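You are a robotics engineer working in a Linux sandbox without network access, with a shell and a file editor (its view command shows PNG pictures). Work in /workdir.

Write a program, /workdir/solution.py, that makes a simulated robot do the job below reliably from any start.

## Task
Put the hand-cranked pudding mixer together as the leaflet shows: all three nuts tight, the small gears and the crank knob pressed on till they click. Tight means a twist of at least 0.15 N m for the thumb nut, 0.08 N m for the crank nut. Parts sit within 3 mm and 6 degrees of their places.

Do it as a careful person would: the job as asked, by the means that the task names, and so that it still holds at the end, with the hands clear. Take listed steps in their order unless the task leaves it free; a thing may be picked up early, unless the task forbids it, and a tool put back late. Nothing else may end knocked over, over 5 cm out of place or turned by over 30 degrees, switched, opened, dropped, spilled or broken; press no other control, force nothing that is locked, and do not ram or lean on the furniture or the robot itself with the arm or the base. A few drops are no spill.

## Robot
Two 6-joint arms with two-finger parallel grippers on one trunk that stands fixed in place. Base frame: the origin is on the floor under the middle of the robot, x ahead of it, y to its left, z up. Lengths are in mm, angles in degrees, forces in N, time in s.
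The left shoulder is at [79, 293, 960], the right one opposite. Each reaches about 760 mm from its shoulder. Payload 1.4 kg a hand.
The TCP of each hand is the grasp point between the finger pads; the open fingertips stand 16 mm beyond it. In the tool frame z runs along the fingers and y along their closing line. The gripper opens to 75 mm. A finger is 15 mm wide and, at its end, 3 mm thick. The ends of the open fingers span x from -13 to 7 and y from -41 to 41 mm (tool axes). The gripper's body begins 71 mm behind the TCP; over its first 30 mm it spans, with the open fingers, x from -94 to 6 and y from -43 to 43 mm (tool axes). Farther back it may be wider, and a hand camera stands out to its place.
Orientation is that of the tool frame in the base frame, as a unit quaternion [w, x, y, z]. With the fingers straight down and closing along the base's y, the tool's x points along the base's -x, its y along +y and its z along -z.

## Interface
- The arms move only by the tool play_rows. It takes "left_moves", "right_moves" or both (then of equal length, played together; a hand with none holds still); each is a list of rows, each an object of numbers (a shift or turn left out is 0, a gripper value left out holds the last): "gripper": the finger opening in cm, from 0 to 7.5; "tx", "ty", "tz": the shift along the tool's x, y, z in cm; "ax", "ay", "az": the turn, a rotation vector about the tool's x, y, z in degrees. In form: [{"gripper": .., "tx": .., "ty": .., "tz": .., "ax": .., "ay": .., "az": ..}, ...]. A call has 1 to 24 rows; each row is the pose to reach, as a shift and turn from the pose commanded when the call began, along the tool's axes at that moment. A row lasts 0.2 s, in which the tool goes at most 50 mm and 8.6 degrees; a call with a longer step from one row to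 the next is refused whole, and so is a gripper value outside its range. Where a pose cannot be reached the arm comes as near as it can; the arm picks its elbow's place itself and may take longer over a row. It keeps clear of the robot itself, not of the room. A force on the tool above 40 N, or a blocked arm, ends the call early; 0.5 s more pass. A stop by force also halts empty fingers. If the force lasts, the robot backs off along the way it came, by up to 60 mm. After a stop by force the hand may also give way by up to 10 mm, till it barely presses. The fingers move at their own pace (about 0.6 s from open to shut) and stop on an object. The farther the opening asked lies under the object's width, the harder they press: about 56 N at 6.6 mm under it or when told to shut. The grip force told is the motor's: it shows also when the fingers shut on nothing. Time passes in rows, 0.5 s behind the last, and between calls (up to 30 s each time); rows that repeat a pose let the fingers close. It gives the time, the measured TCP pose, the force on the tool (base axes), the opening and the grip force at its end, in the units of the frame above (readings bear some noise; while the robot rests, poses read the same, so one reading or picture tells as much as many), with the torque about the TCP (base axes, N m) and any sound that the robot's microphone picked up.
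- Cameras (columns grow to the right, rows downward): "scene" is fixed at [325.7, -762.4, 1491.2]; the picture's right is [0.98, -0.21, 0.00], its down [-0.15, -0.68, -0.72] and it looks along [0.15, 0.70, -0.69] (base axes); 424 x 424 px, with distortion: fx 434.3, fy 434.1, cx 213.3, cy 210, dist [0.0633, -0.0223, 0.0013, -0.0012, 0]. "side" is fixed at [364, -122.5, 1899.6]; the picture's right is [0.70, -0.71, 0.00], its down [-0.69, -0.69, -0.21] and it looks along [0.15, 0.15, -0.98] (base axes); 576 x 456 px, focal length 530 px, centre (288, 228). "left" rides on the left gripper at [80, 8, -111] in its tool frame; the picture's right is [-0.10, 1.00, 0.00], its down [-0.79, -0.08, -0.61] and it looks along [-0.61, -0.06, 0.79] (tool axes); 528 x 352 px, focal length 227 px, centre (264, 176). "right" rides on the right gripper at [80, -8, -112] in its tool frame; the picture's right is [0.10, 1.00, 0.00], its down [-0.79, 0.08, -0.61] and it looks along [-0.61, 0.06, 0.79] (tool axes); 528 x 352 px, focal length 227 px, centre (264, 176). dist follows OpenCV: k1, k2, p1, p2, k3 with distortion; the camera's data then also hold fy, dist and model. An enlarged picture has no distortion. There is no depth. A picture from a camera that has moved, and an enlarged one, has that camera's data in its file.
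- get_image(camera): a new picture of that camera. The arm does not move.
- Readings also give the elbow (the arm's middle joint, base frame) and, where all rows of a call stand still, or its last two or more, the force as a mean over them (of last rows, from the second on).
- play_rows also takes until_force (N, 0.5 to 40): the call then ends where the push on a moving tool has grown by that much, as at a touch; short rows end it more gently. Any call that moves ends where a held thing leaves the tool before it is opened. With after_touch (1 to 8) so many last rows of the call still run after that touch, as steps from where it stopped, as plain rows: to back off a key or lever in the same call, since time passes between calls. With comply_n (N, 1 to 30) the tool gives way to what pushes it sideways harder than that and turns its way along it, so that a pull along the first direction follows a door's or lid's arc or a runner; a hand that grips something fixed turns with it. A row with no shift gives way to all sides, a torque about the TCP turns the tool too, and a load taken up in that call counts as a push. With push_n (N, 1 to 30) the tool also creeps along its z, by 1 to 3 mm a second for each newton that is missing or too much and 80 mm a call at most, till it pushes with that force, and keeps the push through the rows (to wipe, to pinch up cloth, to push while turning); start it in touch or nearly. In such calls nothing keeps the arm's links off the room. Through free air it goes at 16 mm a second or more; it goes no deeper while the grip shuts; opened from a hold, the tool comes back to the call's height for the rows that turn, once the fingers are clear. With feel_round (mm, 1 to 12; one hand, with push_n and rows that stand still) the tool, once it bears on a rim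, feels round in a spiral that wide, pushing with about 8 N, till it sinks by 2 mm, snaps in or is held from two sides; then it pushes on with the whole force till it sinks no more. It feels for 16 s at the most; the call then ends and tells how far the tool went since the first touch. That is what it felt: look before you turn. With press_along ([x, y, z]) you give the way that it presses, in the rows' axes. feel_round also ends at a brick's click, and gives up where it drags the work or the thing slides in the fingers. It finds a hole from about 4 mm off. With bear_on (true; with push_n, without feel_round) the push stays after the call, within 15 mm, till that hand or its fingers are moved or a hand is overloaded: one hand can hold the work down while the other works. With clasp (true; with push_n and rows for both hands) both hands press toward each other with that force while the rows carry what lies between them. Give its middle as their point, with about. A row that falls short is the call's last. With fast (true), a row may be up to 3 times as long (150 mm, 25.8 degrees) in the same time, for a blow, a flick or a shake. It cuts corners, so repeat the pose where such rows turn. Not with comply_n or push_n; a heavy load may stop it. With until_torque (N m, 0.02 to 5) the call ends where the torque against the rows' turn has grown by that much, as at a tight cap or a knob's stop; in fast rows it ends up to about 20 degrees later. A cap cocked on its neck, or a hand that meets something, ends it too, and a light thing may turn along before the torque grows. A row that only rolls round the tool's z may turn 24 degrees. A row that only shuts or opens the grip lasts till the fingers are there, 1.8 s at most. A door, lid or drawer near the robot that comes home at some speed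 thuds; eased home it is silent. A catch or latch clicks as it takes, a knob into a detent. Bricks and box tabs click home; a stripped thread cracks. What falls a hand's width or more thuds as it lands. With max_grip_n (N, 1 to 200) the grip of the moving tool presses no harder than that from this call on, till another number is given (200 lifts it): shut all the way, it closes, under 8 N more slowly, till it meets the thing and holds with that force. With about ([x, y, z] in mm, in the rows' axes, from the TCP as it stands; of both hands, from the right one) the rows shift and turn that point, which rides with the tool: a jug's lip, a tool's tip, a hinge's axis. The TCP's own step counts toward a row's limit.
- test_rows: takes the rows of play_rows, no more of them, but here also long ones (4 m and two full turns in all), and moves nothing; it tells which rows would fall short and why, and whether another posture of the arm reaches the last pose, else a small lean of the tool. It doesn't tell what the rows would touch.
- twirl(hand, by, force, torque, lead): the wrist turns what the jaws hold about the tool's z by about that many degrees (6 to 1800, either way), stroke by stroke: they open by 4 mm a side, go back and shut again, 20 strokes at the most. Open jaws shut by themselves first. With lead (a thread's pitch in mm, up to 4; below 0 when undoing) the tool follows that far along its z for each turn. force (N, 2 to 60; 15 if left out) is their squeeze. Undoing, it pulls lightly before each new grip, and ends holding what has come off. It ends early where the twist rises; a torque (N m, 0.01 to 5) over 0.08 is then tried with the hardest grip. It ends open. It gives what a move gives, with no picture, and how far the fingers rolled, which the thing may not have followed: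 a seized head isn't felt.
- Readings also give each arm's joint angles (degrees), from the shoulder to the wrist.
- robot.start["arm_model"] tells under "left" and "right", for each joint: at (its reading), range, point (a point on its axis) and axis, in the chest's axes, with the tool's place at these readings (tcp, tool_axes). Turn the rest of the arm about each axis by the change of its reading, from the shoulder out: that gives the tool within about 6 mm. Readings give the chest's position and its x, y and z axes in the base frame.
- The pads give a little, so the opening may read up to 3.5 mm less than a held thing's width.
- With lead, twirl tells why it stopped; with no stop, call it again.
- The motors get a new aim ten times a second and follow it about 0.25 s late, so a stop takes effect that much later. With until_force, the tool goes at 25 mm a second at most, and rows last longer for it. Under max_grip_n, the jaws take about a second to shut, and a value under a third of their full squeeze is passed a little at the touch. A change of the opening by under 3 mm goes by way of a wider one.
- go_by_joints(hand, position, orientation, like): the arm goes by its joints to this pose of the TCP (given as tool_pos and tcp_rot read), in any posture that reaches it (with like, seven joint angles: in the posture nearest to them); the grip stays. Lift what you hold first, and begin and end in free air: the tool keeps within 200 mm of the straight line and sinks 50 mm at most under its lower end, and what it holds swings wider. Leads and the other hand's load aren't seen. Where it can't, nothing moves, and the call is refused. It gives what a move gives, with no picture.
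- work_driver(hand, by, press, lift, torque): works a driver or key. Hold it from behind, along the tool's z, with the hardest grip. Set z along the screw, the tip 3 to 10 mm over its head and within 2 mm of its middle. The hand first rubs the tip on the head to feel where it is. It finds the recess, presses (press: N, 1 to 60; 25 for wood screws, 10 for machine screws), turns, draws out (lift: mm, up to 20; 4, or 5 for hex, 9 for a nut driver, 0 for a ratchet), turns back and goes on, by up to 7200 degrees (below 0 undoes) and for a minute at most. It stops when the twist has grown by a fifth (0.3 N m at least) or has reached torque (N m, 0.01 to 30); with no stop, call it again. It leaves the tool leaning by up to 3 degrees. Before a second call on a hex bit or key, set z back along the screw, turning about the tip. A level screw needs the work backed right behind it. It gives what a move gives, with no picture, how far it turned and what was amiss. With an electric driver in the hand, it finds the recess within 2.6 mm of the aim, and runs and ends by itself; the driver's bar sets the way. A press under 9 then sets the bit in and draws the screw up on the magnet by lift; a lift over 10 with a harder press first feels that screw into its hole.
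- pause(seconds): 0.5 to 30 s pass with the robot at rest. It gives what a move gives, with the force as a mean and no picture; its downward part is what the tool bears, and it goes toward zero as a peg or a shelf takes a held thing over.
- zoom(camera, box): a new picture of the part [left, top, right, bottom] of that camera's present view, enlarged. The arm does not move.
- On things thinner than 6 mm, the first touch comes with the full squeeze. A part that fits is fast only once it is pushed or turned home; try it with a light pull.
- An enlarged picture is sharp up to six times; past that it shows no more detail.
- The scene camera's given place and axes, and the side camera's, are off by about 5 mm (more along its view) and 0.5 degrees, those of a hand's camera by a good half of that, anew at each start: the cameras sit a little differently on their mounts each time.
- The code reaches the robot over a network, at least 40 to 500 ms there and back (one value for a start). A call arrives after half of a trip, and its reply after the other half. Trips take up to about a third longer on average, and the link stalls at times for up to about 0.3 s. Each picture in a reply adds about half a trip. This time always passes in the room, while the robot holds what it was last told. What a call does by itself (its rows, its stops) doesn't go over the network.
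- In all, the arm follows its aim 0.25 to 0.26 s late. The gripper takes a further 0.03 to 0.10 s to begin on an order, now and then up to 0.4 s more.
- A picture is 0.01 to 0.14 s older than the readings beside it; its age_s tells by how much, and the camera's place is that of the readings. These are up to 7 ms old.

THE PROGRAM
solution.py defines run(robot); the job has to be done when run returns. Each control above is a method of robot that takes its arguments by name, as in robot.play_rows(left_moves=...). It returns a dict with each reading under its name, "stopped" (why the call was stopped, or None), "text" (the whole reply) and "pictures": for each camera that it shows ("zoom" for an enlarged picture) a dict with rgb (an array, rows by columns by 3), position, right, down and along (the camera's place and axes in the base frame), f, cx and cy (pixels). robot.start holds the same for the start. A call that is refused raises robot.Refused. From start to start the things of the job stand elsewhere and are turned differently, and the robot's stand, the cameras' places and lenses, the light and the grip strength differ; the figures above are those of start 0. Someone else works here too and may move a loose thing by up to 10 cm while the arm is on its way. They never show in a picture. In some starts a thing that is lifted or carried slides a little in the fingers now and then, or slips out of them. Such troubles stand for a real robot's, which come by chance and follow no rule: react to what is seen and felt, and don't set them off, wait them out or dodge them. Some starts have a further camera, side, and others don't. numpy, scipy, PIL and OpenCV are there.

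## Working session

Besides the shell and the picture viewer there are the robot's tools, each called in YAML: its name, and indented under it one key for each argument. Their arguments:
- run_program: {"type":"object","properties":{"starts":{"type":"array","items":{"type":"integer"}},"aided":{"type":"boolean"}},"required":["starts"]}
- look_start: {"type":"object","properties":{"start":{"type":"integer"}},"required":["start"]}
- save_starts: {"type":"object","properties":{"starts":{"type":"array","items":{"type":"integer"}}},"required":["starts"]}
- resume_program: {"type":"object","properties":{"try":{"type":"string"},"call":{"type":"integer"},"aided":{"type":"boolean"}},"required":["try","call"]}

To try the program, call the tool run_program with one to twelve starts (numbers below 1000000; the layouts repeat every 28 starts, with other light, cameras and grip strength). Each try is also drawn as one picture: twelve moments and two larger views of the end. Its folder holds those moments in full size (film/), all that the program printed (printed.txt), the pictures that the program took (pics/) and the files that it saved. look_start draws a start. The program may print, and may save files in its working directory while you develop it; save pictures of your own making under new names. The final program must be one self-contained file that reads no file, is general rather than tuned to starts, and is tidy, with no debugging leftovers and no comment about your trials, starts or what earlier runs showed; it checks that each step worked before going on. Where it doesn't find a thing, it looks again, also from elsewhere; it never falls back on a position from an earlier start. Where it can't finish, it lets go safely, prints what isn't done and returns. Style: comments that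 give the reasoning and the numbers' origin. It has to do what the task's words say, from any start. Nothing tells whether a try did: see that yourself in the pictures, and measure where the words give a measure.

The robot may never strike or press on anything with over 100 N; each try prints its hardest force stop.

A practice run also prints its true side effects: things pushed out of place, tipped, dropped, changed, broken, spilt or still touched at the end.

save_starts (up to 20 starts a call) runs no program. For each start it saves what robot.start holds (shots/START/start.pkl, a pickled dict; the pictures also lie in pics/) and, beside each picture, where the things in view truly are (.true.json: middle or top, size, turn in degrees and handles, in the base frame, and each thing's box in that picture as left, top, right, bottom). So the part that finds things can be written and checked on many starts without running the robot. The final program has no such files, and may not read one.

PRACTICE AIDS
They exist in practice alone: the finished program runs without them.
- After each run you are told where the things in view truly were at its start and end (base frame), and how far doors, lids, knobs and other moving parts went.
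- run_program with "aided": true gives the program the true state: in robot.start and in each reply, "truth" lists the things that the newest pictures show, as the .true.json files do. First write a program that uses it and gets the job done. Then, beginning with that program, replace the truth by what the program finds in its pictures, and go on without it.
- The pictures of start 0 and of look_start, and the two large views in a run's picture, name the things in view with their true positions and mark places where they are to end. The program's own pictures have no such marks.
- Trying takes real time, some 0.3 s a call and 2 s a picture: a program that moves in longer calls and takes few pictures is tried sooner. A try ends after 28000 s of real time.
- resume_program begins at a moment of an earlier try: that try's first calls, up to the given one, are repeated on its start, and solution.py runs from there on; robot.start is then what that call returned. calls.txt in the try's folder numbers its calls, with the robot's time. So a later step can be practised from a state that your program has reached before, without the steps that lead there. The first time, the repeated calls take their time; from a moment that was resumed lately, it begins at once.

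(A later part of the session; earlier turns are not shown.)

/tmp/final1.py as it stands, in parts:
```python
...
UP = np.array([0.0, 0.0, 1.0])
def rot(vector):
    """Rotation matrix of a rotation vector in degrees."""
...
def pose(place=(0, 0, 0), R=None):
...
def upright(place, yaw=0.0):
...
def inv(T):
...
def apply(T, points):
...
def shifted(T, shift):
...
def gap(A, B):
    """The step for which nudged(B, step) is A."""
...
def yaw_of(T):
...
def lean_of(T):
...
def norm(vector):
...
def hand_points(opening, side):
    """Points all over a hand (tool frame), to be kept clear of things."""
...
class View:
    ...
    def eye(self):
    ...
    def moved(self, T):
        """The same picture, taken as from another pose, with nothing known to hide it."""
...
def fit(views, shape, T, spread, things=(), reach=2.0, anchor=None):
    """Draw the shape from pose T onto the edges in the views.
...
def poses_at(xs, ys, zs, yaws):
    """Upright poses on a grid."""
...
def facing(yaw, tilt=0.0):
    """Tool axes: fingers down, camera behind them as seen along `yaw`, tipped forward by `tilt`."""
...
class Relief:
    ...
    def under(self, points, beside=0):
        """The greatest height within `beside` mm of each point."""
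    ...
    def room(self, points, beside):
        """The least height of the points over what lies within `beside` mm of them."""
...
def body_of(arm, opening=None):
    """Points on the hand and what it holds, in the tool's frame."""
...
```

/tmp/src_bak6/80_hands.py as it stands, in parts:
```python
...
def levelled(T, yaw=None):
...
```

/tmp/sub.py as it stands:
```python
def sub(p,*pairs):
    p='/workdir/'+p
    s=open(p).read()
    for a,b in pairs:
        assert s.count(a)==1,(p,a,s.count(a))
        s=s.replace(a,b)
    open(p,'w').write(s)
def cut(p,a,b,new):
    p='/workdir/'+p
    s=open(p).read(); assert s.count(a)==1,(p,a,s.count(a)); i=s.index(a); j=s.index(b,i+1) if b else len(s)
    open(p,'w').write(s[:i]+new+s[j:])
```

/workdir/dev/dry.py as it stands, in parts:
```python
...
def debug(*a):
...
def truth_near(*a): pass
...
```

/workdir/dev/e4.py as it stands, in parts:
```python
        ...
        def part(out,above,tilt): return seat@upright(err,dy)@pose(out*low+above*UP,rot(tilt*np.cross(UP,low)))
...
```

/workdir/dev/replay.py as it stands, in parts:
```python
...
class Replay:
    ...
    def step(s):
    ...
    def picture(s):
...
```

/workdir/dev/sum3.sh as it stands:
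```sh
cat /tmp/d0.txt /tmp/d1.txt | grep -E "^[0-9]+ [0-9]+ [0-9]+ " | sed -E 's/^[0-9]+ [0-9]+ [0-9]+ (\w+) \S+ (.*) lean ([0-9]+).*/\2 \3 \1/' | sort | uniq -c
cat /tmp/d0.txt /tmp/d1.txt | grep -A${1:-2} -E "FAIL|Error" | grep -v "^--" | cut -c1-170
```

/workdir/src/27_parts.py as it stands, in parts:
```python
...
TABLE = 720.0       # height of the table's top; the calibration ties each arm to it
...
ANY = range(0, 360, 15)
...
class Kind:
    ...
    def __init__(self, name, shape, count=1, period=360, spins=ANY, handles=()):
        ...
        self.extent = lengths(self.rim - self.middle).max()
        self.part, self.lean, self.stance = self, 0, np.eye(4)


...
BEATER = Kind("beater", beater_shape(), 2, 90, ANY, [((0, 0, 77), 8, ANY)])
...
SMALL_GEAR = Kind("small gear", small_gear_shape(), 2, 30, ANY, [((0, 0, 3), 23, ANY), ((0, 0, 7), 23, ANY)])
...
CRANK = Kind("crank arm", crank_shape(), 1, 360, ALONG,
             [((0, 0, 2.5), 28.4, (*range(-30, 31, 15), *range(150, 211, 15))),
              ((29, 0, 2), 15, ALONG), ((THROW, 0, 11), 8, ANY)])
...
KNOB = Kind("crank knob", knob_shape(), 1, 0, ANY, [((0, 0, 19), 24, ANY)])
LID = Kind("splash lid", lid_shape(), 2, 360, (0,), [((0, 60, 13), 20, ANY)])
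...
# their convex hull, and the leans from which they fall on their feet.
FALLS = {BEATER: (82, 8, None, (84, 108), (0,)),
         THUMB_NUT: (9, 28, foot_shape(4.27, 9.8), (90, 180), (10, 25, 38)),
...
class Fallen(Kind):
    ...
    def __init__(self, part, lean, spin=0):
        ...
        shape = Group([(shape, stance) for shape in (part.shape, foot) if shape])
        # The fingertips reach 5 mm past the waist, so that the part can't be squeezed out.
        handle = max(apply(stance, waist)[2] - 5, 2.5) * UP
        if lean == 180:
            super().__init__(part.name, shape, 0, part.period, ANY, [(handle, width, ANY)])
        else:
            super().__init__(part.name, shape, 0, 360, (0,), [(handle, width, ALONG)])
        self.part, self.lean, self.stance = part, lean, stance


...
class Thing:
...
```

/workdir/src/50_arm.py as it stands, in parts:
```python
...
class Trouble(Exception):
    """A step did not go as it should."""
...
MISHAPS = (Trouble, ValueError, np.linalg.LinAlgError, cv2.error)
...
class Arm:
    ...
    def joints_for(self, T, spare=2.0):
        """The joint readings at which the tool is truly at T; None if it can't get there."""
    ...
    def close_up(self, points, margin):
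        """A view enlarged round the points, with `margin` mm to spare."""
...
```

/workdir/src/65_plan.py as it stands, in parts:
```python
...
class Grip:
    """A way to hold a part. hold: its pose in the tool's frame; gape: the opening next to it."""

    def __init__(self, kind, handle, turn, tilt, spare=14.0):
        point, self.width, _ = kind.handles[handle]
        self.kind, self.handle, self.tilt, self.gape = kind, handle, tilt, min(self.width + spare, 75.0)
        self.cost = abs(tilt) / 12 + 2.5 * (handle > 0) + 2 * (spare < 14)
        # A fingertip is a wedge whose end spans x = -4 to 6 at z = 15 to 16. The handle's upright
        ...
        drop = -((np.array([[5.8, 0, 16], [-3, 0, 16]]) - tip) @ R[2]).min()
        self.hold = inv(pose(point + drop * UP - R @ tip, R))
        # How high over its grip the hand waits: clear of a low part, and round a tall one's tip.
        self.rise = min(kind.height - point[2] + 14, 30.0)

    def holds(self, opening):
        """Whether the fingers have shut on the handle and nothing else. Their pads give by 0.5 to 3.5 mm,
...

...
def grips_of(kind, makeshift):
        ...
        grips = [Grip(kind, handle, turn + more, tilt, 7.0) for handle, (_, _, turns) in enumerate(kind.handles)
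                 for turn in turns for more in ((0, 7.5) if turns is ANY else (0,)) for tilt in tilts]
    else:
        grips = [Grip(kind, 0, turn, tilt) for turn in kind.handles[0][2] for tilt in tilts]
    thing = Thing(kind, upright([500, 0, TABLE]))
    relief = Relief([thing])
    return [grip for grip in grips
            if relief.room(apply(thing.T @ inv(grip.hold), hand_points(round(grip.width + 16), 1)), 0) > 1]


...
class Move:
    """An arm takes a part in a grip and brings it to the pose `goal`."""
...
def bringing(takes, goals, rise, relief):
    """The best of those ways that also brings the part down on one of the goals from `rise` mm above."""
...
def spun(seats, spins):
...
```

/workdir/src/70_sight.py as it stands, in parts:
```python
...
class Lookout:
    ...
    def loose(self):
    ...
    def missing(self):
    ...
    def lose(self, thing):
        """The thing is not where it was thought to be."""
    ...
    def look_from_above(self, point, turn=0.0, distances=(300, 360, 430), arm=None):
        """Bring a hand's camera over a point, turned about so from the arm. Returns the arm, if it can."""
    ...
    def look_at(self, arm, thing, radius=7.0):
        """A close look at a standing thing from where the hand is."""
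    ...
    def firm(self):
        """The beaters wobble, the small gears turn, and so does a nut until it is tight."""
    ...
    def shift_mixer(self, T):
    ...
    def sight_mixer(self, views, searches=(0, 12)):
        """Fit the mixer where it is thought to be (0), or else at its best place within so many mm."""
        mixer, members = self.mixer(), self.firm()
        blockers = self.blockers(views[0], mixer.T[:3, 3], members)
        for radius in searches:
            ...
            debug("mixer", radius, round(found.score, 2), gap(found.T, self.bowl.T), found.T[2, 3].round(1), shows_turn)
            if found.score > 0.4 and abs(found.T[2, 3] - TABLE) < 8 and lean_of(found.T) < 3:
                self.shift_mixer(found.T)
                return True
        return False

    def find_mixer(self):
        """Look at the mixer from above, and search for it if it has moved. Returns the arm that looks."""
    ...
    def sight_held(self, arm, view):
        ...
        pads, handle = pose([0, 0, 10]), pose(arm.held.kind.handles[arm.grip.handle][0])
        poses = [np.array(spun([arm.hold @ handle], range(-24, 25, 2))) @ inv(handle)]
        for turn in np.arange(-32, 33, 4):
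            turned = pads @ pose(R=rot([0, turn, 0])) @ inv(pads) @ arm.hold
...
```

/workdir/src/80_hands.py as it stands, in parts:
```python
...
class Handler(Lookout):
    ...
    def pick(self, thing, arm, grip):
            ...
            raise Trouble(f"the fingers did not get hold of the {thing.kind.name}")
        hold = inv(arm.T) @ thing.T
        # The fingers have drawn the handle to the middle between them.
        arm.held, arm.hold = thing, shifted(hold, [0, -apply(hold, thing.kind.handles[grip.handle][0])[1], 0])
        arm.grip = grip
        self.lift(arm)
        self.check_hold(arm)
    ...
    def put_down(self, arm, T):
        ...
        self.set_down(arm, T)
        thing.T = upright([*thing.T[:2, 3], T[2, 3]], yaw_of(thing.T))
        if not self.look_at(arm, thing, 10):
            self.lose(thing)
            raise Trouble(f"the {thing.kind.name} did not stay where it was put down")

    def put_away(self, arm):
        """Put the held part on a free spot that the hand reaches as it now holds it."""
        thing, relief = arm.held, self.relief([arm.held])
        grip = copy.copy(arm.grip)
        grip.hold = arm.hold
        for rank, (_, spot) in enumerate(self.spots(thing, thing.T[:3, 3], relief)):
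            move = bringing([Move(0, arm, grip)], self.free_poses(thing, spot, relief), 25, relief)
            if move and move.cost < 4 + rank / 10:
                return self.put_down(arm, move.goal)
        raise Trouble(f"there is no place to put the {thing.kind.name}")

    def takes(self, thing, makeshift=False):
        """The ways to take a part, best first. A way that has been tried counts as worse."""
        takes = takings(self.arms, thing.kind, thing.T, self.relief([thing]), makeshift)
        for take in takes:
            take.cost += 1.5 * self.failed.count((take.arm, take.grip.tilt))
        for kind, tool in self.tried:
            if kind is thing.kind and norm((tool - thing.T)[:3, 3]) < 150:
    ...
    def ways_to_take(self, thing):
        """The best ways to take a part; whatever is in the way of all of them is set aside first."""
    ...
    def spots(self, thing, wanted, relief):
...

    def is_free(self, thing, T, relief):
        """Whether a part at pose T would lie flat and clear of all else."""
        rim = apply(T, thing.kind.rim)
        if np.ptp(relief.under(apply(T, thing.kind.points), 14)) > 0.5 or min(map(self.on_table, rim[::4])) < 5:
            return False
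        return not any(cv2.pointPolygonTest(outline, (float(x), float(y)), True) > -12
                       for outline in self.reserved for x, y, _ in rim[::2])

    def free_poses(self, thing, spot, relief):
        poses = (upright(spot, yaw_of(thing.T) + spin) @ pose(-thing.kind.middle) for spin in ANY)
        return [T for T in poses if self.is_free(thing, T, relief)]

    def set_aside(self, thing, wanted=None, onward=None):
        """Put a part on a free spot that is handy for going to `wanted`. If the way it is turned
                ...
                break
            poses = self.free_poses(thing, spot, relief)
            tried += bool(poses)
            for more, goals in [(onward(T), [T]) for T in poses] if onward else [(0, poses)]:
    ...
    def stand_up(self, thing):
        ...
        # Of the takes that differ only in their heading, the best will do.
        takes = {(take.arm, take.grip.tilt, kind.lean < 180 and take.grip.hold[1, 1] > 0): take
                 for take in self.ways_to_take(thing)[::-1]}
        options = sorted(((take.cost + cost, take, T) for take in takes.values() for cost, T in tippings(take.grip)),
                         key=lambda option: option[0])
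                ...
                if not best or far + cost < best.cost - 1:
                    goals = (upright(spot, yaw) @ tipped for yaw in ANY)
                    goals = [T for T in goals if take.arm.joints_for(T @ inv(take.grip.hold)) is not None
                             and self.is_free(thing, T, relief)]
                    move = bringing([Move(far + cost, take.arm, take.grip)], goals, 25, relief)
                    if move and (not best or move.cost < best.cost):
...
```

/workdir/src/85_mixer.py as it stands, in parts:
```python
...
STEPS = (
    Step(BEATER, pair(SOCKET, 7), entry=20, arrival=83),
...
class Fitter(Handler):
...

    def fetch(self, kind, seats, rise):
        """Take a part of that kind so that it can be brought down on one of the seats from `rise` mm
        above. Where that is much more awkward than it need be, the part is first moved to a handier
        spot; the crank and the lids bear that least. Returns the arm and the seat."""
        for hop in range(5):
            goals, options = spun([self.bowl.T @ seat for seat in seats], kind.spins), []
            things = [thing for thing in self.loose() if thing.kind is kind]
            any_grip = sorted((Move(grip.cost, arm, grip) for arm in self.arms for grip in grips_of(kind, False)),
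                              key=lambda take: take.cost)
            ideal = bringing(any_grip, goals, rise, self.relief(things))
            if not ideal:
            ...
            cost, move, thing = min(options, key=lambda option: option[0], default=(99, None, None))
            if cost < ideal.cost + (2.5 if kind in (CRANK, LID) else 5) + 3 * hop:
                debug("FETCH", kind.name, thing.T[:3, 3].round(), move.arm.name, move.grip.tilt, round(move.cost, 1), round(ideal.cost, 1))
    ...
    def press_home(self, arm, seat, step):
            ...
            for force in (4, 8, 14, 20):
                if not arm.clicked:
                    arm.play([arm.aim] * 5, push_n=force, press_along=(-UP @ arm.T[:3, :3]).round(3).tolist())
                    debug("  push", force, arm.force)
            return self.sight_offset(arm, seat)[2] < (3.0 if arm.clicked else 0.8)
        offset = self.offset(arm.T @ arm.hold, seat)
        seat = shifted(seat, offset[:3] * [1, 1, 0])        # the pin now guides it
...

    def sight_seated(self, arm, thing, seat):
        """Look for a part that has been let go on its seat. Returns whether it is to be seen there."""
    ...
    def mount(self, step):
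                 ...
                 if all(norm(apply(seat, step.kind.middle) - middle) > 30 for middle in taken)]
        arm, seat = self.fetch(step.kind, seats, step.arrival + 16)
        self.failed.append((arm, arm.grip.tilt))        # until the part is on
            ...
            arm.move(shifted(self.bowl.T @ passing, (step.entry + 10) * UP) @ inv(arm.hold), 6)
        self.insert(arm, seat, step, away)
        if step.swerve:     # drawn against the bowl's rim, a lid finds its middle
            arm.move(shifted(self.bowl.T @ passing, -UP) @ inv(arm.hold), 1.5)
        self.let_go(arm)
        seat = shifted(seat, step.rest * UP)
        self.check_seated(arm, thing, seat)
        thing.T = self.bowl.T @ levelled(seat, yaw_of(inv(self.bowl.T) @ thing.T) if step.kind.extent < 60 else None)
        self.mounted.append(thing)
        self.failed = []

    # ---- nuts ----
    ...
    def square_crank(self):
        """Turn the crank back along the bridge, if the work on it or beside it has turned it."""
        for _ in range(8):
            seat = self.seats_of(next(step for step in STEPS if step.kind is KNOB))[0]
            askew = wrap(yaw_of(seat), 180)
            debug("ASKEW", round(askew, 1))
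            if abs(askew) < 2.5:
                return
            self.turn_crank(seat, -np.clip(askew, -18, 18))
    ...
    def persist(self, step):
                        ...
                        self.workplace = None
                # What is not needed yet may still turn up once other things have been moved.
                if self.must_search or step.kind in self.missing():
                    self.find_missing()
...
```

```bash
cd /workdir; cp -r src /tmp/src_bak11; cat > /tmp/e1.py <<'EOF'
exec(open('/tmp/sub.py').read())
# ---- hands
sub('src/80_hands.py',
('''        rim = apply(T, thing.kind.rim)
        if np.ptp(relief.under(apply(T, thing.kind.points), 14)) > 0.5 or min(map(self.on_table, rim[::4])) < 5:
            return False
''','''        rim, points = apply(T, thing.kind.rim), apply(T, thing.kind.points)
        if relief.under(points, 14).max() > points[:, 2].min() + 0.5 or min(map(self.on_table, rim[::4])) < 5:
            return False
'''),
('''        hold = inv(arm.T) @ thing.T
        # The fingers have drawn the handle to the middle between them.
        arm.held, arm.hold = thing, shifted(hold, [0, -apply(hold, thing.kind.handles[grip.handle][0])[1], 0])
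        arm.grip = grip
''','''        hold, handle = inv(arm.T) @ thing.T, thing.kind.handles[grip.handle][0]
        # The fingers have drawn the handle to the middle between them.
        arm.hold = shifted(hold, (apply(grip.hold, handle) - apply(hold, handle)) * [0, 1, 0])
        arm.held, arm.grip = thing, grip
'''),
('''        takes = {(take.arm, take.grip.tilt, kind.lean < 180 and take.grip.hold[1, 1] > 0): take
                 for take in self.ways_to_take(thing)[::-1]}
''','''        takes = {(take.arm, take.grip.handle, take.grip.tilt, kind.lean < 180 and take.grip.hold[1, 1] > 0): take
                 for take in self.ways_to_take(thing)[::-1]}
'''))
cut('src/80_hands.py','    def put_away(self, arm):','    def takes(self','''    def put_away(self, arm):
        """Put the held part on a free spot that the hand reaches as it now holds it: flat or, if it has
        turned too far in the fingers for that, as it comes."""
        thing, relief = arm.held, self.relief([arm.held])
        grip = copy.copy(arm.grip)
        grip.hold = arm.hold
        hand = pose(R=facing(0, grip.tilt / 2))
        lowest = apply(hand, body_of(arm, grip.gape))[:, 2].min() - 2
        askew = shifted(hand @ arm.hold, -apply(hand @ arm.hold, thing.kind.middle) * [1, 1, 0] - lowest * UP)
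        for stance in (pose(-thing.kind.middle), askew):
            for rank, (_, spot) in enumerate(self.spots(thing, thing.T[:3, 3], relief)):
                move = bringing([Move(0, arm, grip)], self.free_poses(thing, spot, relief, stance), 25, relief)
                if move and move.cost < 4 + rank / 10:
                    return self.put_down(arm, move.goal)
        raise Trouble(f"there is no place to put the {thing.kind.name}")

''')
sub('src/80_hands.py',
('''    def free_poses(self, thing, spot, relief):
        poses = (upright(spot, yaw_of(thing.T) + spin) @ pose(-thing.kind.middle) for spin in ANY)
''','''    def free_poses(self, thing, spot, relief, stance):
        poses = (upright(spot, yaw_of(thing.T) + spin) @ stance for spin in ANY)
'''),
('poses = self.free_poses(thing, spot, relief)\n','poses = self.free_poses(thing, spot, relief, pose(-thing.kind.middle))\n'),
('''        thing.T = upright([*thing.T[:2, 3], T[2, 3]], yaw_of(thing.T))
        if not self.look_at(arm, thing, 10):
            self.lose(thing)
            raise Trouble(f"the {thing.kind.name} did not stay where it was put down")
''','''        floor = self.relief([thing]).under(apply(T, thing.kind.middle))
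        thing.T = upright([*thing.T[:2, 3], floor], yaw_of(thing.T))
        if not self.look_at(arm, thing, 10):
            self.lose(thing)
            raise Trouble(f"the {thing.kind.name} did not stay where it was put down")
'''))
# ---- sight
sub('src/70_sight.py',
('''        """Fit the mixer where it is thought to be (0), or else at its best place within so many mm."""
        mixer, members = self.mixer(), self.firm()
''','''        """Fit the mixer where it is thought to be (0) and, if that leaves a doubt, at its best place within
        so many mm. Returns whether it was found."""
        mixer, members, best = self.mixer(), self.firm(), None
'''),
('''            if found.score > 0.4 and abs(found.T[2, 3] - TABLE) < 8 and lean_of(found.T) < 3:
                self.shift_mixer(found.T)
                return True
        return False
''','''            if found.score > (best.score + 0.05 if best else 0.4) and abs(found.T[2, 3] - TABLE) < 8 \\
                    and lean_of(found.T) < 3:
                best = found
                if best.score > 0.55 and norm(gap(best.T, mixer.T)[:3]) < 2:
                    break
        if best:
            self.shift_mixer(best.T)
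        return bool(best)
'''),
('''        poses = [np.array(spun([arm.hold @ handle], range(-24, 25, 2))) @ inv(handle)]
''','''        poses = [poses_at(np.arange(-6, 7, 2), [0], np.arange(-4, 5, 2), [0]) @ T @ inv(handle)
                 for T in spun([arm.hold @ handle], range(-24, 25, 2))]
'''))
# ---- mixer
sub('src/85_mixer.py',
('''            goals, options = spun([self.bowl.T @ seat for seat in seats], kind.spins), []
            things = [thing for thing in self.loose() if thing.kind is kind]
''','''            goals, options = spun([self.bowl.T @ seat for seat in seats], kind.spins), []
            things = [thing for thing in self.loose() if thing.kind is kind]
            # One that has caught on its way to a seat would be in the way of the other.
            things = [thing for thing in things if self.is_on_mixer(thing)] or things
'''),
('(2.5 if kind in (CRANK, LID) else 5)','{CRANK: 2.5, LID: 2.5, SMALL_GEAR: 3.5, KNOB: 3.5}.get(kind, 5)'),
('''spot; the crank and the lids bear that least. Returns the arm and the seat."""''',
 '''spot; the crank, the lids and what is pressed on bear that least. Returns the arm and the seat."""'''),
('''            return self.sight_offset(arm, seat)[2] < (3.0 if arm.clicked else 0.8)
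''','''            return arm.clicked or self.sight_offset(arm, seat)[2] < 0.8
'''),
('''        for _ in range(8):
            seat = self.seats_of(next(step for step in STEPS if step.kind is KNOB))[0]
''','''        for attempt in range(8):
            seat = self.seats_of(next(step for step in STEPS if step.kind is KNOB))[0]
'''),
('''            if abs(askew) < 2.5:
''','''            if abs(askew) < 2.5 + 0.3 * attempt:        # 6 degrees are allowed
'''),
('''                # What is not needed yet may still turn up once other things have been moved.
''','''                    self.review(step)
                # What is not needed yet may still turn up once other things have been moved.
'''))
cut('src/85_mixer.py','    def sight_seated(self','        arm, seat = self.fetch(','''    def sight_seated(self, arm, thing, seats):
        """Look for a part where it is thought to be, and at those poses on the bowl. Returns whether it is there."""
        starts = [thing.T] + [self.bowl.T @ seat for seat in seats]
        view = arm.close_up(np.concatenate([apply(T, thing.shape.corners) for T in starts]), 6)
        blockers = self.blockers(view, thing.T[:3, 3], [thing])
        fits = [fit([view], thing.shape, T, [1, 1, 3, 2, 2, 4], blockers, reach) for T in starts for reach in (1.5, 3)]
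        best = max(fits, key=lambda found: found.score)
        debug("SEATED", thing.kind.name, round(best.score, 2), self.offset(best.T, seats[0]), "true", truth_near(self, thing.kind, seats[0]))
        if best.score > 0.4:
            thing.T = best.T
        return best.score > 0.4

    def sits_right(self, thing, seat, step):
        """Sight errs by up to 1.5 mm and a degree; a part that has caught stands 5 mm or more too high."""
        heights = apply(inv(self.bowl.T @ seat) @ thing.T, thing.kind.rim)[:, 2] - step.rest
        return heights.mean() < 2.8 and heights.max() < 4.5

    def check_seated(self, arm, thing, seat, step):
        homes = [levelled(shifted(seat, step.rest * UP), yaw_of(inv(self.bowl.T) @ thing.T))]
        if not (self.sight_mixer([arm.picture()]) and self.sight_seated(arm, thing, homes)
                or self.sight_seated(self.find_mixer(), thing, homes)):
            self.lose(thing)
            raise Trouble(f"the {thing.kind.name} is not to be seen in its place")
        if not self.sits_right(thing, seat, step):
            raise Trouble(f"the {thing.kind.name} does not sit right")

    def count_as_mounted(self, thing, seat, above):
        yaw = yaw_of(inv(self.bowl.T) @ thing.T) if thing.kind.extent < 60 else None
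        thing.T = self.bowl.T @ levelled(shifted(seat, above * UP), yaw)
        self.mounted.append(thing)
        self.failed = []

    def free_seats(self, step):
        taken = [apply(inv(self.bowl.T) @ thing.T, thing.kind.middle)
                 for thing in self.mounted if thing.kind is step.kind]
        return [seat for seat in self.seats_of(step)
                if all(norm(apply(seat, step.kind.middle) - middle) > 30 for middle in taken)]

    def review(self, step):
        """A lost part may have come to rest on its own pin, where a search of the table would not find it."""
        kind = step.kind
        spins = np.arange(5) * kind.period / 5 if kind.period < 180 else kind.spins
        for seat in self.free_seats(step) if kind in self.missing() else ():
            thing = Thing(kind, self.bowl.T @ seat)
            poses = spun([shifted(seat, above * UP) for above in np.arange(0, step.entry + 3, 4)], set(spins))
            arms = (self.look_from_above(apply(thing.T, kind.middle), turn, (220, 280, 360)) for turn in (-50, 50))
            if kind in self.missing() and all(
                    arm and self.sight_mixer([arm.picture()]) and self.sight_seated(arm, thing, poses) for arm in arms):
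                debug("REVIEW", kind.name, self.offset(thing.T, seat))
                self.things.append(thing)
                # What has to click can't be seen to be fast, and the crank may lie either way round on its hexagon.
                if self.sits_right(thing, seat, step) and not step.clicks:
                    self.count_as_mounted(thing, seat, np.clip(self.offset(thing.T, seat)[2], 0, step.rest))

    def mount(self, step):
        """Fetch a part of the step and put it on a free seat."""
''')
sub('src/85_mixer.py',
('arm, seat = self.fetch(step.kind, seats, step.arrival + 16)','arm, seat = self.fetch(step.kind, self.free_seats(step), step.arrival + 16)'),
('''                # What has to click can't be seen to be fast, and the crank may lie either way round on its hexagon.
                if self.sits_right(thing, seat, step) and not step.clicks:
''','''                if self.sits_right(thing, seat, step) and not step.clicks:      # a click can't be seen
'''),
('''        self.insert(arm, seat, step, away)
''','''        try:
            self.insert(arm, seat, step, away)
        except MISHAPS:
            if not arm.clicked:     # what has clicked is home and fast, and must not be pulled at
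                raise
'''),
('''        seat = shifted(seat, step.rest * UP)
        self.check_seated(arm, thing, seat)
        thing.T = self.bowl.T @ levelled(seat, yaw_of(inv(self.bowl.T) @ thing.T) if step.kind.extent < 60 else None)
        self.mounted.append(thing)
        self.failed = []
''','''        if not arm.clicked:
            self.check_seated(arm, thing, seat, step)
        self.count_as_mounted(thing, seat, step.rest)
'''),
('''    def fetch(self, kind, seats, rise):''','''    def is_on_mixer(self, thing):
        x, y, z = apply(inv(self.bowl.T) @ thing.T, thing.kind.middle)
        return z > 70 or math.hypot(x, y) < 70

    def fetch(self, kind, seats, rise):'''))
# ---- fallen parts
sub('src/65_plan.py',
('''    """A way to hold a part. hold: its pose in the tool's frame; gape: the opening next to it."""

    def __init__(self, kind, handle, turn, tilt, spare=14.0):
''','''    """A way to hold a part. hold: its pose in the tool's frame; gape: the opening next to it.

    On a part that lies on its side, the hand may also `bank` round the part's own axis."""

    def __init__(self, kind, handle, turn, tilt, spare=14.0, bank=0):
'''),
('self.cost = abs(tilt) / 12 + 2.5','self.cost = math.hypot(tilt, 1.5 * bank) / 12 + 2.5'),
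('''        self.hold = inv(pose(point + drop * UP - R @ tip, R))
''','''        self.hold = inv(pose(point + drop * UP - R @ tip, R))
        if bank:
            waist = pose(kind.waists[handle])
            self.hold = self.hold @ waist @ pose(R=rot(bank * kind.stance[:3, 2])) @ inv(waist)
'''),
('''                 for turn in turns for more in ((0, 7.5) if turns is ANY else (0,)) for tilt in tilts]
''','''                 for turn in turns for more in ((0, 7.5) if turns is ANY else (0,)) for tilt in tilts]
        # Coming straight down, the lower finger of a banked hand needs more room to pass the part.
        grips += [Grip(kind, handle, turn, tilt, 14 + bank / 4, way * bank) for handle in range(len(kind.waists))
                  for turn in ALONG for tilt in tilts[::2] for bank in (12, 24, 36, 48) for way in (1, -1)]
'''),
('''    return [grip for grip in grips
            if relief.room(apply(thing.T @ inv(grip.hold), hand_points(round(grip.width + 16), 1)), 0) > 1]
''','''    return [grip for grip in grips if relief.room(
        apply(thing.T @ inv(grip.hold), hand_points(round(max(grip.width + 16, grip.gape)), 1)), 0) > 1]
'''))
sub('src/27_parts.py',
('self.part, self.lean, self.stance = self, 0, np.eye(4)','self.part, self.lean, self.stance, self.waists = self, 0, np.eye(4), []'),
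('FALLS = {BEATER: (82, 8,','FALLS = {BEATER: (85, 8,'),
('''        handle = max(apply(stance, waist)[2] - 5, 2.5) * UP
        if lean == 180:
            super().__init__(part.name, shape, 0, part.period, ANY, [(handle, width, ANY)])
        else:
            super().__init__(part.name, shape, 0, 360, (0,), [(handle, width, ALONG)])
''','''        handles = [np.r_[x, y, max(z - 5, 2.5)] for x, y, z in waists]
        if lean == 180:
            super().__init__(part.name, shape, 0, part.period, ANY, [(handles[0], width, ANY)])
        else:
            super().__init__(part.name, shape, 0, 360, (0,), [(handle, width, ALONG) for handle in handles])
            self.waists = waists
'''),
('''        # The fingertips reach 5 mm past the waist''','''        # A beater can at least be carried by its foot.
        waists = apply(stance, [waist] + [10 * UP] * (part is BEATER))
        # The fingertips reach 5 mm past the waist'''))
EOF
python3 /tmp/e1.py && python3 dev/build.py && cat dev/dry.py | head -80
```

```text
"""dry.py first last [seed]: the whole job without physics or pictures, to try the planning"""
exec(open('/workdir/dev/pics.py').read())
import traceback
LOG=[]
def debug(*a):
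    if a and a[0] in('FETCH','ASIDE','WORKPLACE','WIND','TROUBLE','RIGHT','TURN'): LOG.append(' '.join(map(str,a)))
def dump(*a): pass
def on_trouble(*a): pass
def truth_near(*a): pass
def fake_play(s,aims,opening=None,after=0,**o):
    for A in aims:
        q=s.linkage.joints(A)
        if q is None or s.linkage.spare(q)<-2: LOG.append(f'  UNREACHABLE aim {A[:3,3].round()} {traceback.extract_stack()[-3].name}/{traceback.extract_stack()[-2].name} {None if q is None else q.round()}'); break
    s.rows=getattr(s,'rows',0)+len(aims)
    if aims: s.aim=s.read=aims[-1]
    if opening is not None: s.opening=opening if opening else s.want-1
Arm.play=fake_play; Arm.rest=lambda s,seconds=0:None; Arm.close_up=lambda s,*a:None; Arm.picture=lambda s,*a:None; Arm.want=5
class Dry(Fitter):
    def look_at(s,*a,**k): return True
    def sight_mixer(s,*a,**k): return True
    def sight_held(s,*a,**k): return True
    def sight_both(s,*a,**k): return True
    def check_seated(s,*a,**k): return None
    def search(s,view,thing,*a,**k): return Fit(thing.T,1)
    def pick(s,thing,arm,grip): arm.want=grip.width; return super().pick(thing,arm,grip)
    def sight_offset(s,*a): return np.zeros(6)
    def insert(s,arm,seat,step,away):
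        if step.kind is CRANK: s.hook_on(arm,seat,step,0)
        s.align(arm,seat,step.entry+5,1,away); s.lower(arm,seat,step.rest)
    def square_crank(s): step=STEPS[8]; s.turn_crank(s.seats_of(step)[0],10); s.turn_crank(s.seats_of(step)[0],0)
    def wind(s,nut,step):
        seat=min(step.seats,key=lambda seat:norm(s.offset(nut.T,seat)[:3])); arm,grip,first,last=s.winding(seat,nut.kind)
        if first-last<150 or grip.tilt: debug('WIND',arm.name,grip.tilt,round(first-last))
        s.go(arm,shifted(levelled(s.bowl.T@seat,first),(step.rest+20)*UP)@inv(grip.hold),grip.gape); nut.tight=True; nut.T=s.bowl.T@seat
def layout(n,seed=0):
    r=type('R',(),{})(); r.start=pickle.load(open(f'/workdir/shots/{n}/start.pkl','rb')); r.seen=[]
    L=Dry(r); seen={}
    for f in glob.glob(f'/workdir/shots/{n}/pics/*.true.json')+glob.glob(f'/workdir/runs/*_start{n}/pics/0*.true.json'):
        d=json.load(open(f))
        for t in d if isinstance(d,list) else d.get('things',[]):
            if t['name'] in NAMES and sum(k[0]==NAMES[t['name']].name for k in seen)<NAMES[t['name']].count and not any(k[0]==NAMES[t['name']].name and norm(np.subtract(k[1],t['centre']))<5 for k in seen): seen[NAMES[t['name']].name,tuple(t['centre'])]=t
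    L.things=[true_thing(t) for t in seen.values()]; L.bowl=[t for t in L.things if t.kind is BOWL][0]; L.middle=L.bowl.T[:3,3].copy(); L.furthest=L.middle[0]+100
    rng=np.random.default_rng(seed*100+n)
    front={1:301,3:251,6:347,9:245,12:352,13:316,14:303,2:244,5:247,8:249,11:347}.get(n,min(apply(t.T,t.kind.rim)[:,0].min() for t in L.things)-8); mid={4:-230}.get(n,L.middle[1]); L.table=np.array([[front,mid-580],[max(apply(t.T,t.kind.middle)[0] for t in L.things),mid+580]])
    def drop(th,near,rad):
        rel=Relief([t for t in L.things if t is not th])
        for _ in range(3000):
            p=np.array([*(near[:2]+rng.uniform(-rad,rad,2)),0]); p[2]=rel.under(p); T=upright(p,rng.uniform(0,360))
            if p[2]<TABLE+5 and front+20<p[0]<L.middle[0]+150 and rel.under(apply(T,th.kind.points),10).max()<p[2]+.5: th.T=T; return True
    for k in L.missing():
        if k.handles:
            while k in L.missing(): th=Thing(k,np.eye(4)); drop(th,L.middle+[-100,0,0],250); L.things.append(th)
    if seed:
        for i in rng.permutation(len(L.loose()))[:5]: th=L.loose()[i]; drop(th,th.T[:3,3],80)
    for a in L.arms: a.reply={a.name+'_grip_force':0}
    L.busy=L.arms[0]
    for a in L.arms: L.park(a)
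    return L
if __name__=='__main__':
  for n in range(int(sys.argv[1]),int(sys.argv[2])+1):
    LOG.clear(); t0=time.time(); L=layout(n,int(sys.argv[3]) if len(sys.argv)>3 else 0); res='ok'
    try:
        for step in STEPS:
            for k in range(3):
                try: L.do(step); break
                except Trouble as e:
                    LOG.append('TROUBLE '+str(e)+' in '+'/'.join(f.name for f in traceback.extract_tb(e.__traceback__)[2:]))
                    if k==2: raise
                    L.free_hand(); L.find_mixer()
                    if L.workplace is not None and not L.at_workplace(): L.workplace=None
        for a in L.arms: L.park(a)
    except Trouble as e: res='FAIL '+str(e)+' in '+'/'.join(f.name for f in traceback.extract_tb(e.__traceback__)[2:])
    print(n,res,'asides',sum(l.startswith('ASIDE') for l in LOG),'rows',sum(getattr(a,'rows',0) for a in L.arms),round(time.time()-t0),'s',flush=True)
    for l in LOG:
        if l.startswith(('  UNR','WIND','TROUBLE','WORK')) or res!='ok' and l in LOG[-3:] or os.environ.get('V'): print('    ',l)
```

```bash
cd /workdir; cat > /tmp/e2.py <<'EOF'
exec(open('/tmp/sub.py').read())
cut('src/85_mixer.py','    def review(self','    def mount(self','''    def review(self, step):
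        """A part that was lost over the mixer may have come to rest on its own pin."""
        kind = step.kind
        if kind not in self.missing() or self.last_seen is None or norm((self.last_seen - self.bowl.T[:3, 3])[:2]) > 170:
            return
        spins = set(np.arange(5) * kind.period / 5 if kind.period < 180 else kind.spins)
        for seat in self.free_seats(step):
            thing = Thing(kind, self.bowl.T @ seat)
            poses = spun([shifted(seat, above * UP) for above in np.arange(0, step.entry + 3, 4)], spins)
            arms = (self.look_from_above(apply(thing.T, kind.middle), turn, (220, 280, 360)) for turn in (-50, 50))
            if all(arm and self.sight_mixer([arm.picture()]) and self.sight_seated(arm, thing, poses) for arm in arms):
                debug("REVIEW", kind.name, self.offset(thing.T, seat))
                self.things.append(thing)
                if self.sits_right(thing, seat, step) and not step.clicks:      # a click can't be seen
                    self.count_as_mounted(thing, seat, np.clip(self.offset(thing.T, seat)[2], 0, step.rest))
                return

''')
EOF
python3 /tmp/e2.py; python3 dev/build.py; export OMP_NUM_THREADS=1; (timeout 200 python3 dev/dry3.py 0 9 3 beater > /tmp/d0.txt 2>&1 &  timeout 200 python3 dev/dry3.py 10 19 3 beater > /tmp/d1.txt 2>&1; wait); bash dev/sum3.sh 3; grep -h SEATED runs/04[34]*/debug.txt | awk '{for(i=1;i<=NF;i++) if($i ~ /^0\.[0-9]+$/){print $3,$4,$i;break}}' | sort | awk '{k=$1" "$2; if($2 ~ /^0/){k=$1}; v=$NF; if(!(k in m)||v<m[k])m[k]=v; s[k]+=v;n[k]++} END{for(k in m)print k,m[k],s[k]/n[k],n[k]}'; cat dev/x5.py | head -60
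```

```text
      9 beater 108 FAIL
      6 beater 108 ok
      4 beater 84 FAIL
      5 beater 84 ok
10 0 0 FAIL -1 beater lean 108 prop 0 at [484. -59. 728.] yaw 52 moves 0 9 s
      TROUBLE there is no place to put the beater in do/stand_all_up/stand_up/set_aside
      TROUBLE there is no place to put the beater in do/stand_all_up/stand_up/set_aside
      TROUBLE there is no place to put the beater in do/stand_all_up/stand_up/set_aside
10 0 1 FAIL -1 beater lean 84 prop 27 at [512. -27. 729.] yaw -145 moves 0 10 s
      TROUBLE there is no place to put the beater in do/stand_all_up/stand_up/set_aside
      TROUBLE there is no place to put the beater in do/stand_all_up/stand_up/set_aside
      TROUBLE there is no place to put the beater in do/stand_all_up/stand_up/set_aside
10 0 2 FAIL -1 beater lean 84 prop 26 at [513. -65. 729.] yaw 122 moves 0 10 s
      TROUBLE there is no place to put the beater in do/stand_all_up/stand_up/set_aside
      TROUBLE there is no place to put the beater in do/stand_all_up/stand_up/set_aside
      TROUBLE there is no place to put the beater in do/stand_all_up/stand_up/set_aside
11 0 1 FAIL -1 beater lean 108 prop 0 at [481. -57. 728.] yaw 97 moves 0 7 s
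      TROUBLE there is no place to put the beater in do/stand_all_up/stand_up/set_aside
      TROUBLE there is no place to put the beater in do/stand_all_up/stand_up/set_aside
      TROUBLE there is no place to put the beater in do/stand_all_up/stand_up/set_aside
12 0 0 FAIL -1 beater lean 108 prop 0 at [ 388. -422.  728.] yaw 169 moves 0 7 s
      TROUBLE there is no place to put the beater in do/stand_all_up/stand_up/set_aside
      TROUBLE there is no place to put the beater in do/stand_all_up/stand_up/set_aside
      TROUBLE there is no place to put the beater in do/stand_all_up/stand_up/set_aside
12 0 1 FAIL -1 beater lean 108 prop 0 at [541. 186. 728.] yaw 56 moves 0 7 s
      TROUBLE there is no place to put the beater in do/stand_all_up/stand_up/set_aside
      TROUBLE there is no place to put the beater in do/stand_all_up/stand_up/set_aside
      TROUBLE there is no place to put the beater in do/stand_all_up/stand_up/set_aside
13 0 0 FAIL -1 beater lean 108 prop 0 at [ 542. -125.  728.] yaw -19 moves 0 6 s
      TROUBLE there is no place to put the beater in do/stand_all_up/stand_up/set_aside
      TROUBLE there is no place to put the beater in do/stand_all_up/stand_up/set_aside
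      TROUBLE there is no place to put the beater in do/stand_all_up/stand_up/set_aside
14 0 2 FAIL -1 beater lean 84 prop 15 at [ 610. -203.  729.] yaw 171 moves 0 7 s
      TROUBLE there is no place to put the beater in do/stand_all_up/stand_up/set_aside
      TROUBLE there is no place to put the beater in do/stand_all_up/stand_up/set_aside
      TROUBLE there is no place to put the beater in do/stand_all_up/stand_up/set_aside
15 0 1 FAIL -1 beater lean 108 prop 0 at [ 354. -349.  732.] yaw -161 moves 0 9 s
      TROUBLE there is no place to put the beater in do/stand_all_up/stand_up/set_aside
      TROUBLE there is no place to put the beater in do/stand_all_up/stand_up/set_aside
      TROUBLE there is no place to put the beater in do/stand_all_up/stand_up/set_aside
15 0 2 FAIL -1 beater lean 108 prop 0 at [ 462. -239.  732.] yaw -29 moves 0 9 s
      TROUBLE there is no place to put the beater in do/stand_all_up/stand_up/set_aside
      TROUBLE there is no place to put the beater in do/stand_all_up/stand_up/set_aside
      TROUBLE there is no place to put the beater in do/stand_all_up/stand_up/set_aside
16 0 0 FAIL -1 beater lean 108 prop 0 at [ 601. -272.  728.] yaw 71 moves 0 8 s
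      TROUBLE there is no place to put the beater in do/stand_all_up/stand_up/set_aside
      TROUBLE there is no place to put the beater in do/stand_all_up/stand_up/set_aside
      TROUBLE there is no place to put the beater in do/stand_all_up/stand_up/set_aside
17 0 1 FAIL -1 beater lean 84 prop 24 at [ 651. -302.  729.] yaw 66 moves 0 9 s
      TROUBLE there is no place to put the beater in do/stand_all_up/stand_up/set_aside
      TROUBLE there is no place to put the beater in do/stand_all_up/stand_up/set_aside
      TROUBLE there is no place to put the beater in do/stand_all_up/stand_up/set_aside
17 0 2 FAIL -1 beater lean 108 prop 0 at [ 633. -331.  728.] yaw 70 moves 0 8 s
0.72 [ 0.72 0.72 1
0.82 [-0.3 0.82 0.82 1
0.75 [ 0.75 0.75 1
0.68 [ 0.68 0.68 1
nut 0.72 0.822917 24
0.8 [-0.42 0.8 0.8 1
lid 0.66 0.79625 16
0.85 [ 0.85 0.85 3
0.78 [ 0.78 0.78 4
0.73 [ 0.73 0.73 1
0.66 [ 0.66 0.66 1
gear 0.59 0.709167 24
arm 0.66 0.72375 8
0.78 [-0.46 0.78 0.78 1
0.77 [-0.28 0.77 0.77 1
0.74 [-0.25 0.74 0.74 1
0.7 [-0.64 0.7 0.7 1
0.69 [ 0.69 0.69 1
0.85 [-1.34 0.85 0.85 1
0.81 [-0.14 0.81 0.81 1
knob 0.65 0.7075 8
0.86 [ 0.86 0.86 1
0.8 [ 0.8 0.8 1
0.79 [ 0.79 0.79 1
0.81 [ 0.81 0.81 1
0.74 [ 0.74 0.74 1
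0.67 [ 0.67 0.67 2
0.72 [-0.34 0.72 0.72 1
0.89 [-0.17 0.89 0.89 1
0.77 [ 0.77 0.77 2
def tru(L,kind):
    return '; '.join(f"{t['centre']} y{t['yaw']} t{t['tilt']}" for t in L.robot.seen if NAMES.get(t['name']) is kind)
def drop(L,thing,rng,gentle):
    take=L.ways_to_take(thing)[0]; arm=take.arm
    L.pick(thing,arm,take.grip); rel=L.relief([thing])
    for _ in range(4000):
        p=np.array([rng.uniform(380,540),arm.side*rng.uniform(60,480),0]); p[2]=rel.under(p)
        if rel.under(p,50+thing.kind.extent)>TABLE+13 or L.on_table(p)<95: continue
        out=p-arm.linkage.base; yaw=math.degrees(math.atan2(out[1],out[0]))+rng.uniform(-90,90)
        tilt=take.grip.tilt+(0 if gentle else rng.uniform(35,80)*rng.choice([1,1,-.6]))
        T=pose(p,facing(yaw,tilt)); T=shifted(T,(p[2]+(20 if gentle else rng.uniform(35,110))-apply(T@arm.hold,thing.shape.corners)[:,2].min())*UP)
        if strain(arm,T,60,rel) is not None and rel.room(apply(T,body_of(arm)),14)>15:
            try: L.go(arm,T); break
            except Trouble as e:
                if 'clear way' not in str(e): raise
    arm.play([arm.aim]*4,min(75,arm.opening+30)); arm.rest(1.0)
    thing.T=arm.T@arm.hold; L.lose(thing); arm.held=None
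    debug('DROP',thing.kind.name,'from',thing.T[:3,3].round(),'lean',round(lean_of(thing.T)))
def run(robot):
    robot=Tap(robot); L=Fitter(robot); L.learn_arms(); from_truth(L); L.must_search=False
    L.table=np.array([[min(apply(t.T,t.kind.rim)[:,0].min() for t in L.things)-8,L.middle[1]-560],[760,L.middle[1]+560]])
    seed=int(abs(robot.start['left_tool_pos'][1])*10); rng=np.random.default_rng(seed)
    L.workplace=L.bowl.T
    kinds=[BEATER,CRANK,KNOB,LARGE_GEAR,THUMB_NUT,SMALL_GEAR,CRANK_NUT,LID,COVER,KNOB,CRANK,BEATER]
    real=L.look_from_above; looks=[0]
    def counted(*a,**k):
        looks[0]+=1
        if looks[0]>24: raise SystemError('too many looks')
        return real(*a,**k)
    L.look_from_above=counted
    for j,i in enumerate(rng.permutation(len(kinds))[:6]):
        kind=kinds[i]; n0=len(robot.log)
        if n0>400: break
        c=sorted([t for t in L.loose() if t.kind is kind],key=lambda t:reach_of(L.arms,t.T[:3,3])[1])
        if not c: continue
        try: drop(L,c[0],rng,rng.uniform()<.15)
        except Trouble as e:
            debug('SKIP',kind.name,e)
            try: L.free_hand()
            except Trouble: pass
            if not L.must_search: continue
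        dump(L,f'drop{j}'); res='FAILED'; looks[0]=0; t0=time.process_time()
        try:
            for attempt in range(3):
                try:
                    L.free_hand()
                    if L.must_search: L.find_missing(); debug('TRUE',tru(L,kind))
                    if kind in L.missing(): res='NOTFOUND'; break
                    looks[0]=0; L.stand_all_up()
                    res='OK'; break
                except Trouble as e: debug('TROUBLE',e); on_trouble(L); L.workplace=L.bowl.T
        except SystemError as e:
            res='NOTFOUND'
            if 'looks' not in str(e): break
        robot.get_image(camera='scene')
        debug('RESULT',kind.name,res,'calls',len(robot.log)-n0,'cpu',round(time.process_time()-t0),[truth_of(L,t) for t in L.loose() if t.kind.part is kind],'ALL',tru(L,kind))
        for k in L.missing():
            if k.handles: k.count=sum(x.kind.part is k for x in L.things)
        L.must_search=False; L.last_seen=None
        for t in [t for t in L.things if t.kind.lean]: t.kind=copy.copy(t.kind); t.kind.lean=0; KN[t.kind]=t.kind.name
```

```bash
cd /workdir; cat > /tmp/e3.py <<'EOF'
exec(open('/tmp/sub.py').read())
cut('src/80_hands.py','    def is_free(self','    def set_aside','''    def free_poses(self, thing, spot, relief, stance, yaws=ANY):
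        """The poses in that stance on a spot at which a part would lie flat and clear of all else."""
        def is_free(T):
            rim, heights = apply(T, thing.kind.rim), relief.under(apply(T, thing.kind.points), 14)
            return heights.max() < spot[2] + 0.5 and min(map(self.on_table, rim[::4])) > 5 and not any(
                cv2.pointPolygonTest(outline, (float(x), float(y)), True) > -12
                for outline in self.reserved for x, y, _ in rim[::2])

        return list(filter(is_free, (upright(spot, yaw_of(thing.T) + yaw) @ stance for yaw in yaws)))

''')
sub('src/80_hands.py',
('stance, yaws=ANY):','stance):'),('for yaw in yaws)))','for yaw in ANY)))'),
('''                    goals = (upright(spot, yaw) @ tipped for yaw in ANY)
                    goals = [T for T in goals if take.arm.joints_for(T @ inv(take.grip.hold)) is not None
                             and self.is_free(thing, T, relief)]
''','''                    goals = self.free_poses(thing, spot, relief, tipped)
'''))
sub('src/85_mixer.py',
('def sight_seated(self, arm, thing, seats):','def sight_seated(self, arm, thing, seats, sure=0.4):'),
('''        if best.score > 0.4:
            thing.T = best.T
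        return best.score > 0.4
''','''        if best.score > sure:
            thing.T = best.T
        return best.score > sure
'''),
('''            if all(arm and self.sight_mixer([arm.picture()]) and self.sight_seated(arm, thing, poses) for arm in arms):
''','''            if all(arm and self.sight_mixer([arm.picture()]) and self.sight_seated(arm, thing, poses, 0.5)
                   for arm in arms):
'''))
EOF
python3 /tmp/e3.py; python3 dev/build.py; tail -5 /tmp/d0.txt; export OMP_NUM_THREADS=1; (timeout 150 python3 dev/dry3.py 1 9 3 beater > /tmp/d0.txt 2>&1 &  timeout 150 python3 dev/dry3.py 10 19 3 beater > /tmp/d1.txt 2>&1; wait); bash dev/sum3.sh 3
```

```text
     29 beater 108 ok
     14 beater 84 ok
```

```bash
cd /workdir; cat /tmp/d0.txt /tmp/d1.txt | cut -c1-150
```

```text
1 0 0 ok 2 beater lean 108 prop 0 at [497. -81. 728.] yaw 152 moves 3 8 s
1 0 1 ok 0 beater lean 108 prop 0 at [ 528. -277.  728.] yaw -142 moves 1 3 s
1 0 2 ok 0 beater lean 108 prop 0 at [ 523. -227.  728.] yaw 32 moves 2 8 s
2 0 0 ok 0 beater lean 108 prop 0 at [ 358. -294.  732.] yaw -54 moves 1 3 s
2 0 1 ok 0 beater lean 108 prop 0 at [593. -19. 729.] yaw -80 moves 2 9 s
2 0 2 ok 0 beater lean 108 prop 0 at [ 417. -122.  732.] yaw -168 moves 1 3 s
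3 0 0 ok 0 beater lean 108 prop 0 at [ 555. -146.  732.] yaw -174 moves 1 3 s
3 0 1 ok 0 beater lean 108 prop 0 at [ 333. -149.  732.] yaw 138 moves 2 7 s
3 0 2 ok 0 beater lean 108 prop 0 at [ 548. -277.  732.] yaw 107 moves 1 3 s
4 0 0 ok 0 beater lean 108 prop 0 at [ 373. -343.  728.] yaw 172 moves 2 7 s
4 0 1 ok 0 beater lean 84 prop 22 at [ 377. -332.  729.] yaw -12 moves 2 8 s
4 0 2 ok 0 beater lean 84 prop 26 at [ 350. -443.  729.] yaw -123 moves 1 3 s
5 0 0 ok 0 beater lean 108 prop 3 at [ 490. -282.  730.] yaw 157 moves 1 3 s
5 0 1 ok 0 beater lean 108 prop 0 at [ 538. -169.  732.] yaw -59 moves 2 5 s
5 0 2 ok 0 beater lean 108 prop 0 at [557. -89. 732.] yaw 42 moves 2 5 s
6 0 0 ok 0 beater lean 108 prop 0 at [ 443. -105.  728.] yaw -8 moves 3 8 s
6 0 1 ok 0 beater lean 84 prop 22 at [ 736. -184.  729.] yaw -13 moves 2 7 s
6 0 2 ok 0 beater lean 84 prop 22 at [ 699. -185.  729.] yaw -180 moves 1 3 s
7 0 0 ok 0 beater lean 84 prop 22 at [ 358. -113.  729.] yaw -2 moves 2 9 s
7 0 1 ok 0 beater lean 108 prop 0 at [ 360. -170.  728.] yaw 176 moves 2 7 s
7 0 2 ok 0 beater lean 84 prop 23 at [370. -28. 729.] yaw 105 moves 2 6 s
10 0 0 ok 0 beater lean 108 prop 0 at [484. -59. 728.] yaw 52 moves 2 8 s
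10 0 1 ok 0 beater lean 84 prop 27 at [512. -27. 729.] yaw -145 moves 2 10 s
10 0 2 ok 0 beater lean 84 prop 26 at [513. -65. 729.] yaw 122 moves 2 10 s
11 0 0 ok 0 beater lean 108 prop 0 at [ 484. -303.  732.] yaw -176 moves 1 2 s
11 0 1 ok 0 beater lean 108 prop 0 at [481. -57. 728.] yaw 97 moves 2 5 s
11 0 2 ok 0 beater lean 84 prop 4 at [442. -95. 732.] yaw -123 moves 1 2 s
12 0 0 ok 0 beater lean 108 prop 0 at [ 388. -422.  728.] yaw 169 moves 2 6 s
12 0 1 ok 0 beater lean 108 prop 0 at [541. 186. 728.] yaw 56 moves 2 5 s
12 0 2 ok 0 beater lean 84 prop 4 at [ 389. -386.  732.] yaw -5 moves 1 3 s
13 0 0 ok 0 beater lean 108 prop 0 at [ 542. -125.  728.] yaw -19 moves 2 5 s
13 0 1 ok 0 beater lean 84 prop 31 at [481. -88. 728.] yaw -135 moves 1 3 s
13 0 2 ok 0 beater lean 84 prop 3 at [ 531. -146.  732.] yaw -130 moves 1 3 s
14 0 0 ok 0 beater lean 84 prop 22 at [369. 627. 729.] yaw -87 moves 1 2 s
14 0 1 ok 0 beater lean 108 prop 0 at [ 618. -210.  728.] yaw 145 moves 1 3 s
14 0 2 ok 0 beater lean 84 prop 15 at [ 610. -203.  729.] yaw 171 moves 2 9 s
15 0 0 ok 0 beater lean 108 prop 0 at [ 363. -158.  732.] yaw -56 moves 1 3 s
15 0 1 ok 0 beater lean 108 prop 0 at [ 354. -349.  732.] yaw -161 moves 2 7 s
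15 0 2 ok 0 beater lean 108 prop 0 at [ 462. -239.  732.] yaw -29 moves 2 6 s
16 0 0 ok 0 beater lean 108 prop 0 at [ 601. -272.  728.] yaw 71 moves 2 7 s
16 0 1 ok 0 beater lean 108 prop 0 at [ 571. -179.  728.] yaw -103 moves 2 4 s
16 0 2 ok 0 beater lean 108 prop 0 at [ 645. -286.  728.] yaw -167 moves 1 2 s
17 0 0 ok 0 beater lean 108 prop 0 at [ 626. -329.  728.] yaw 139 moves 1 3 s
```

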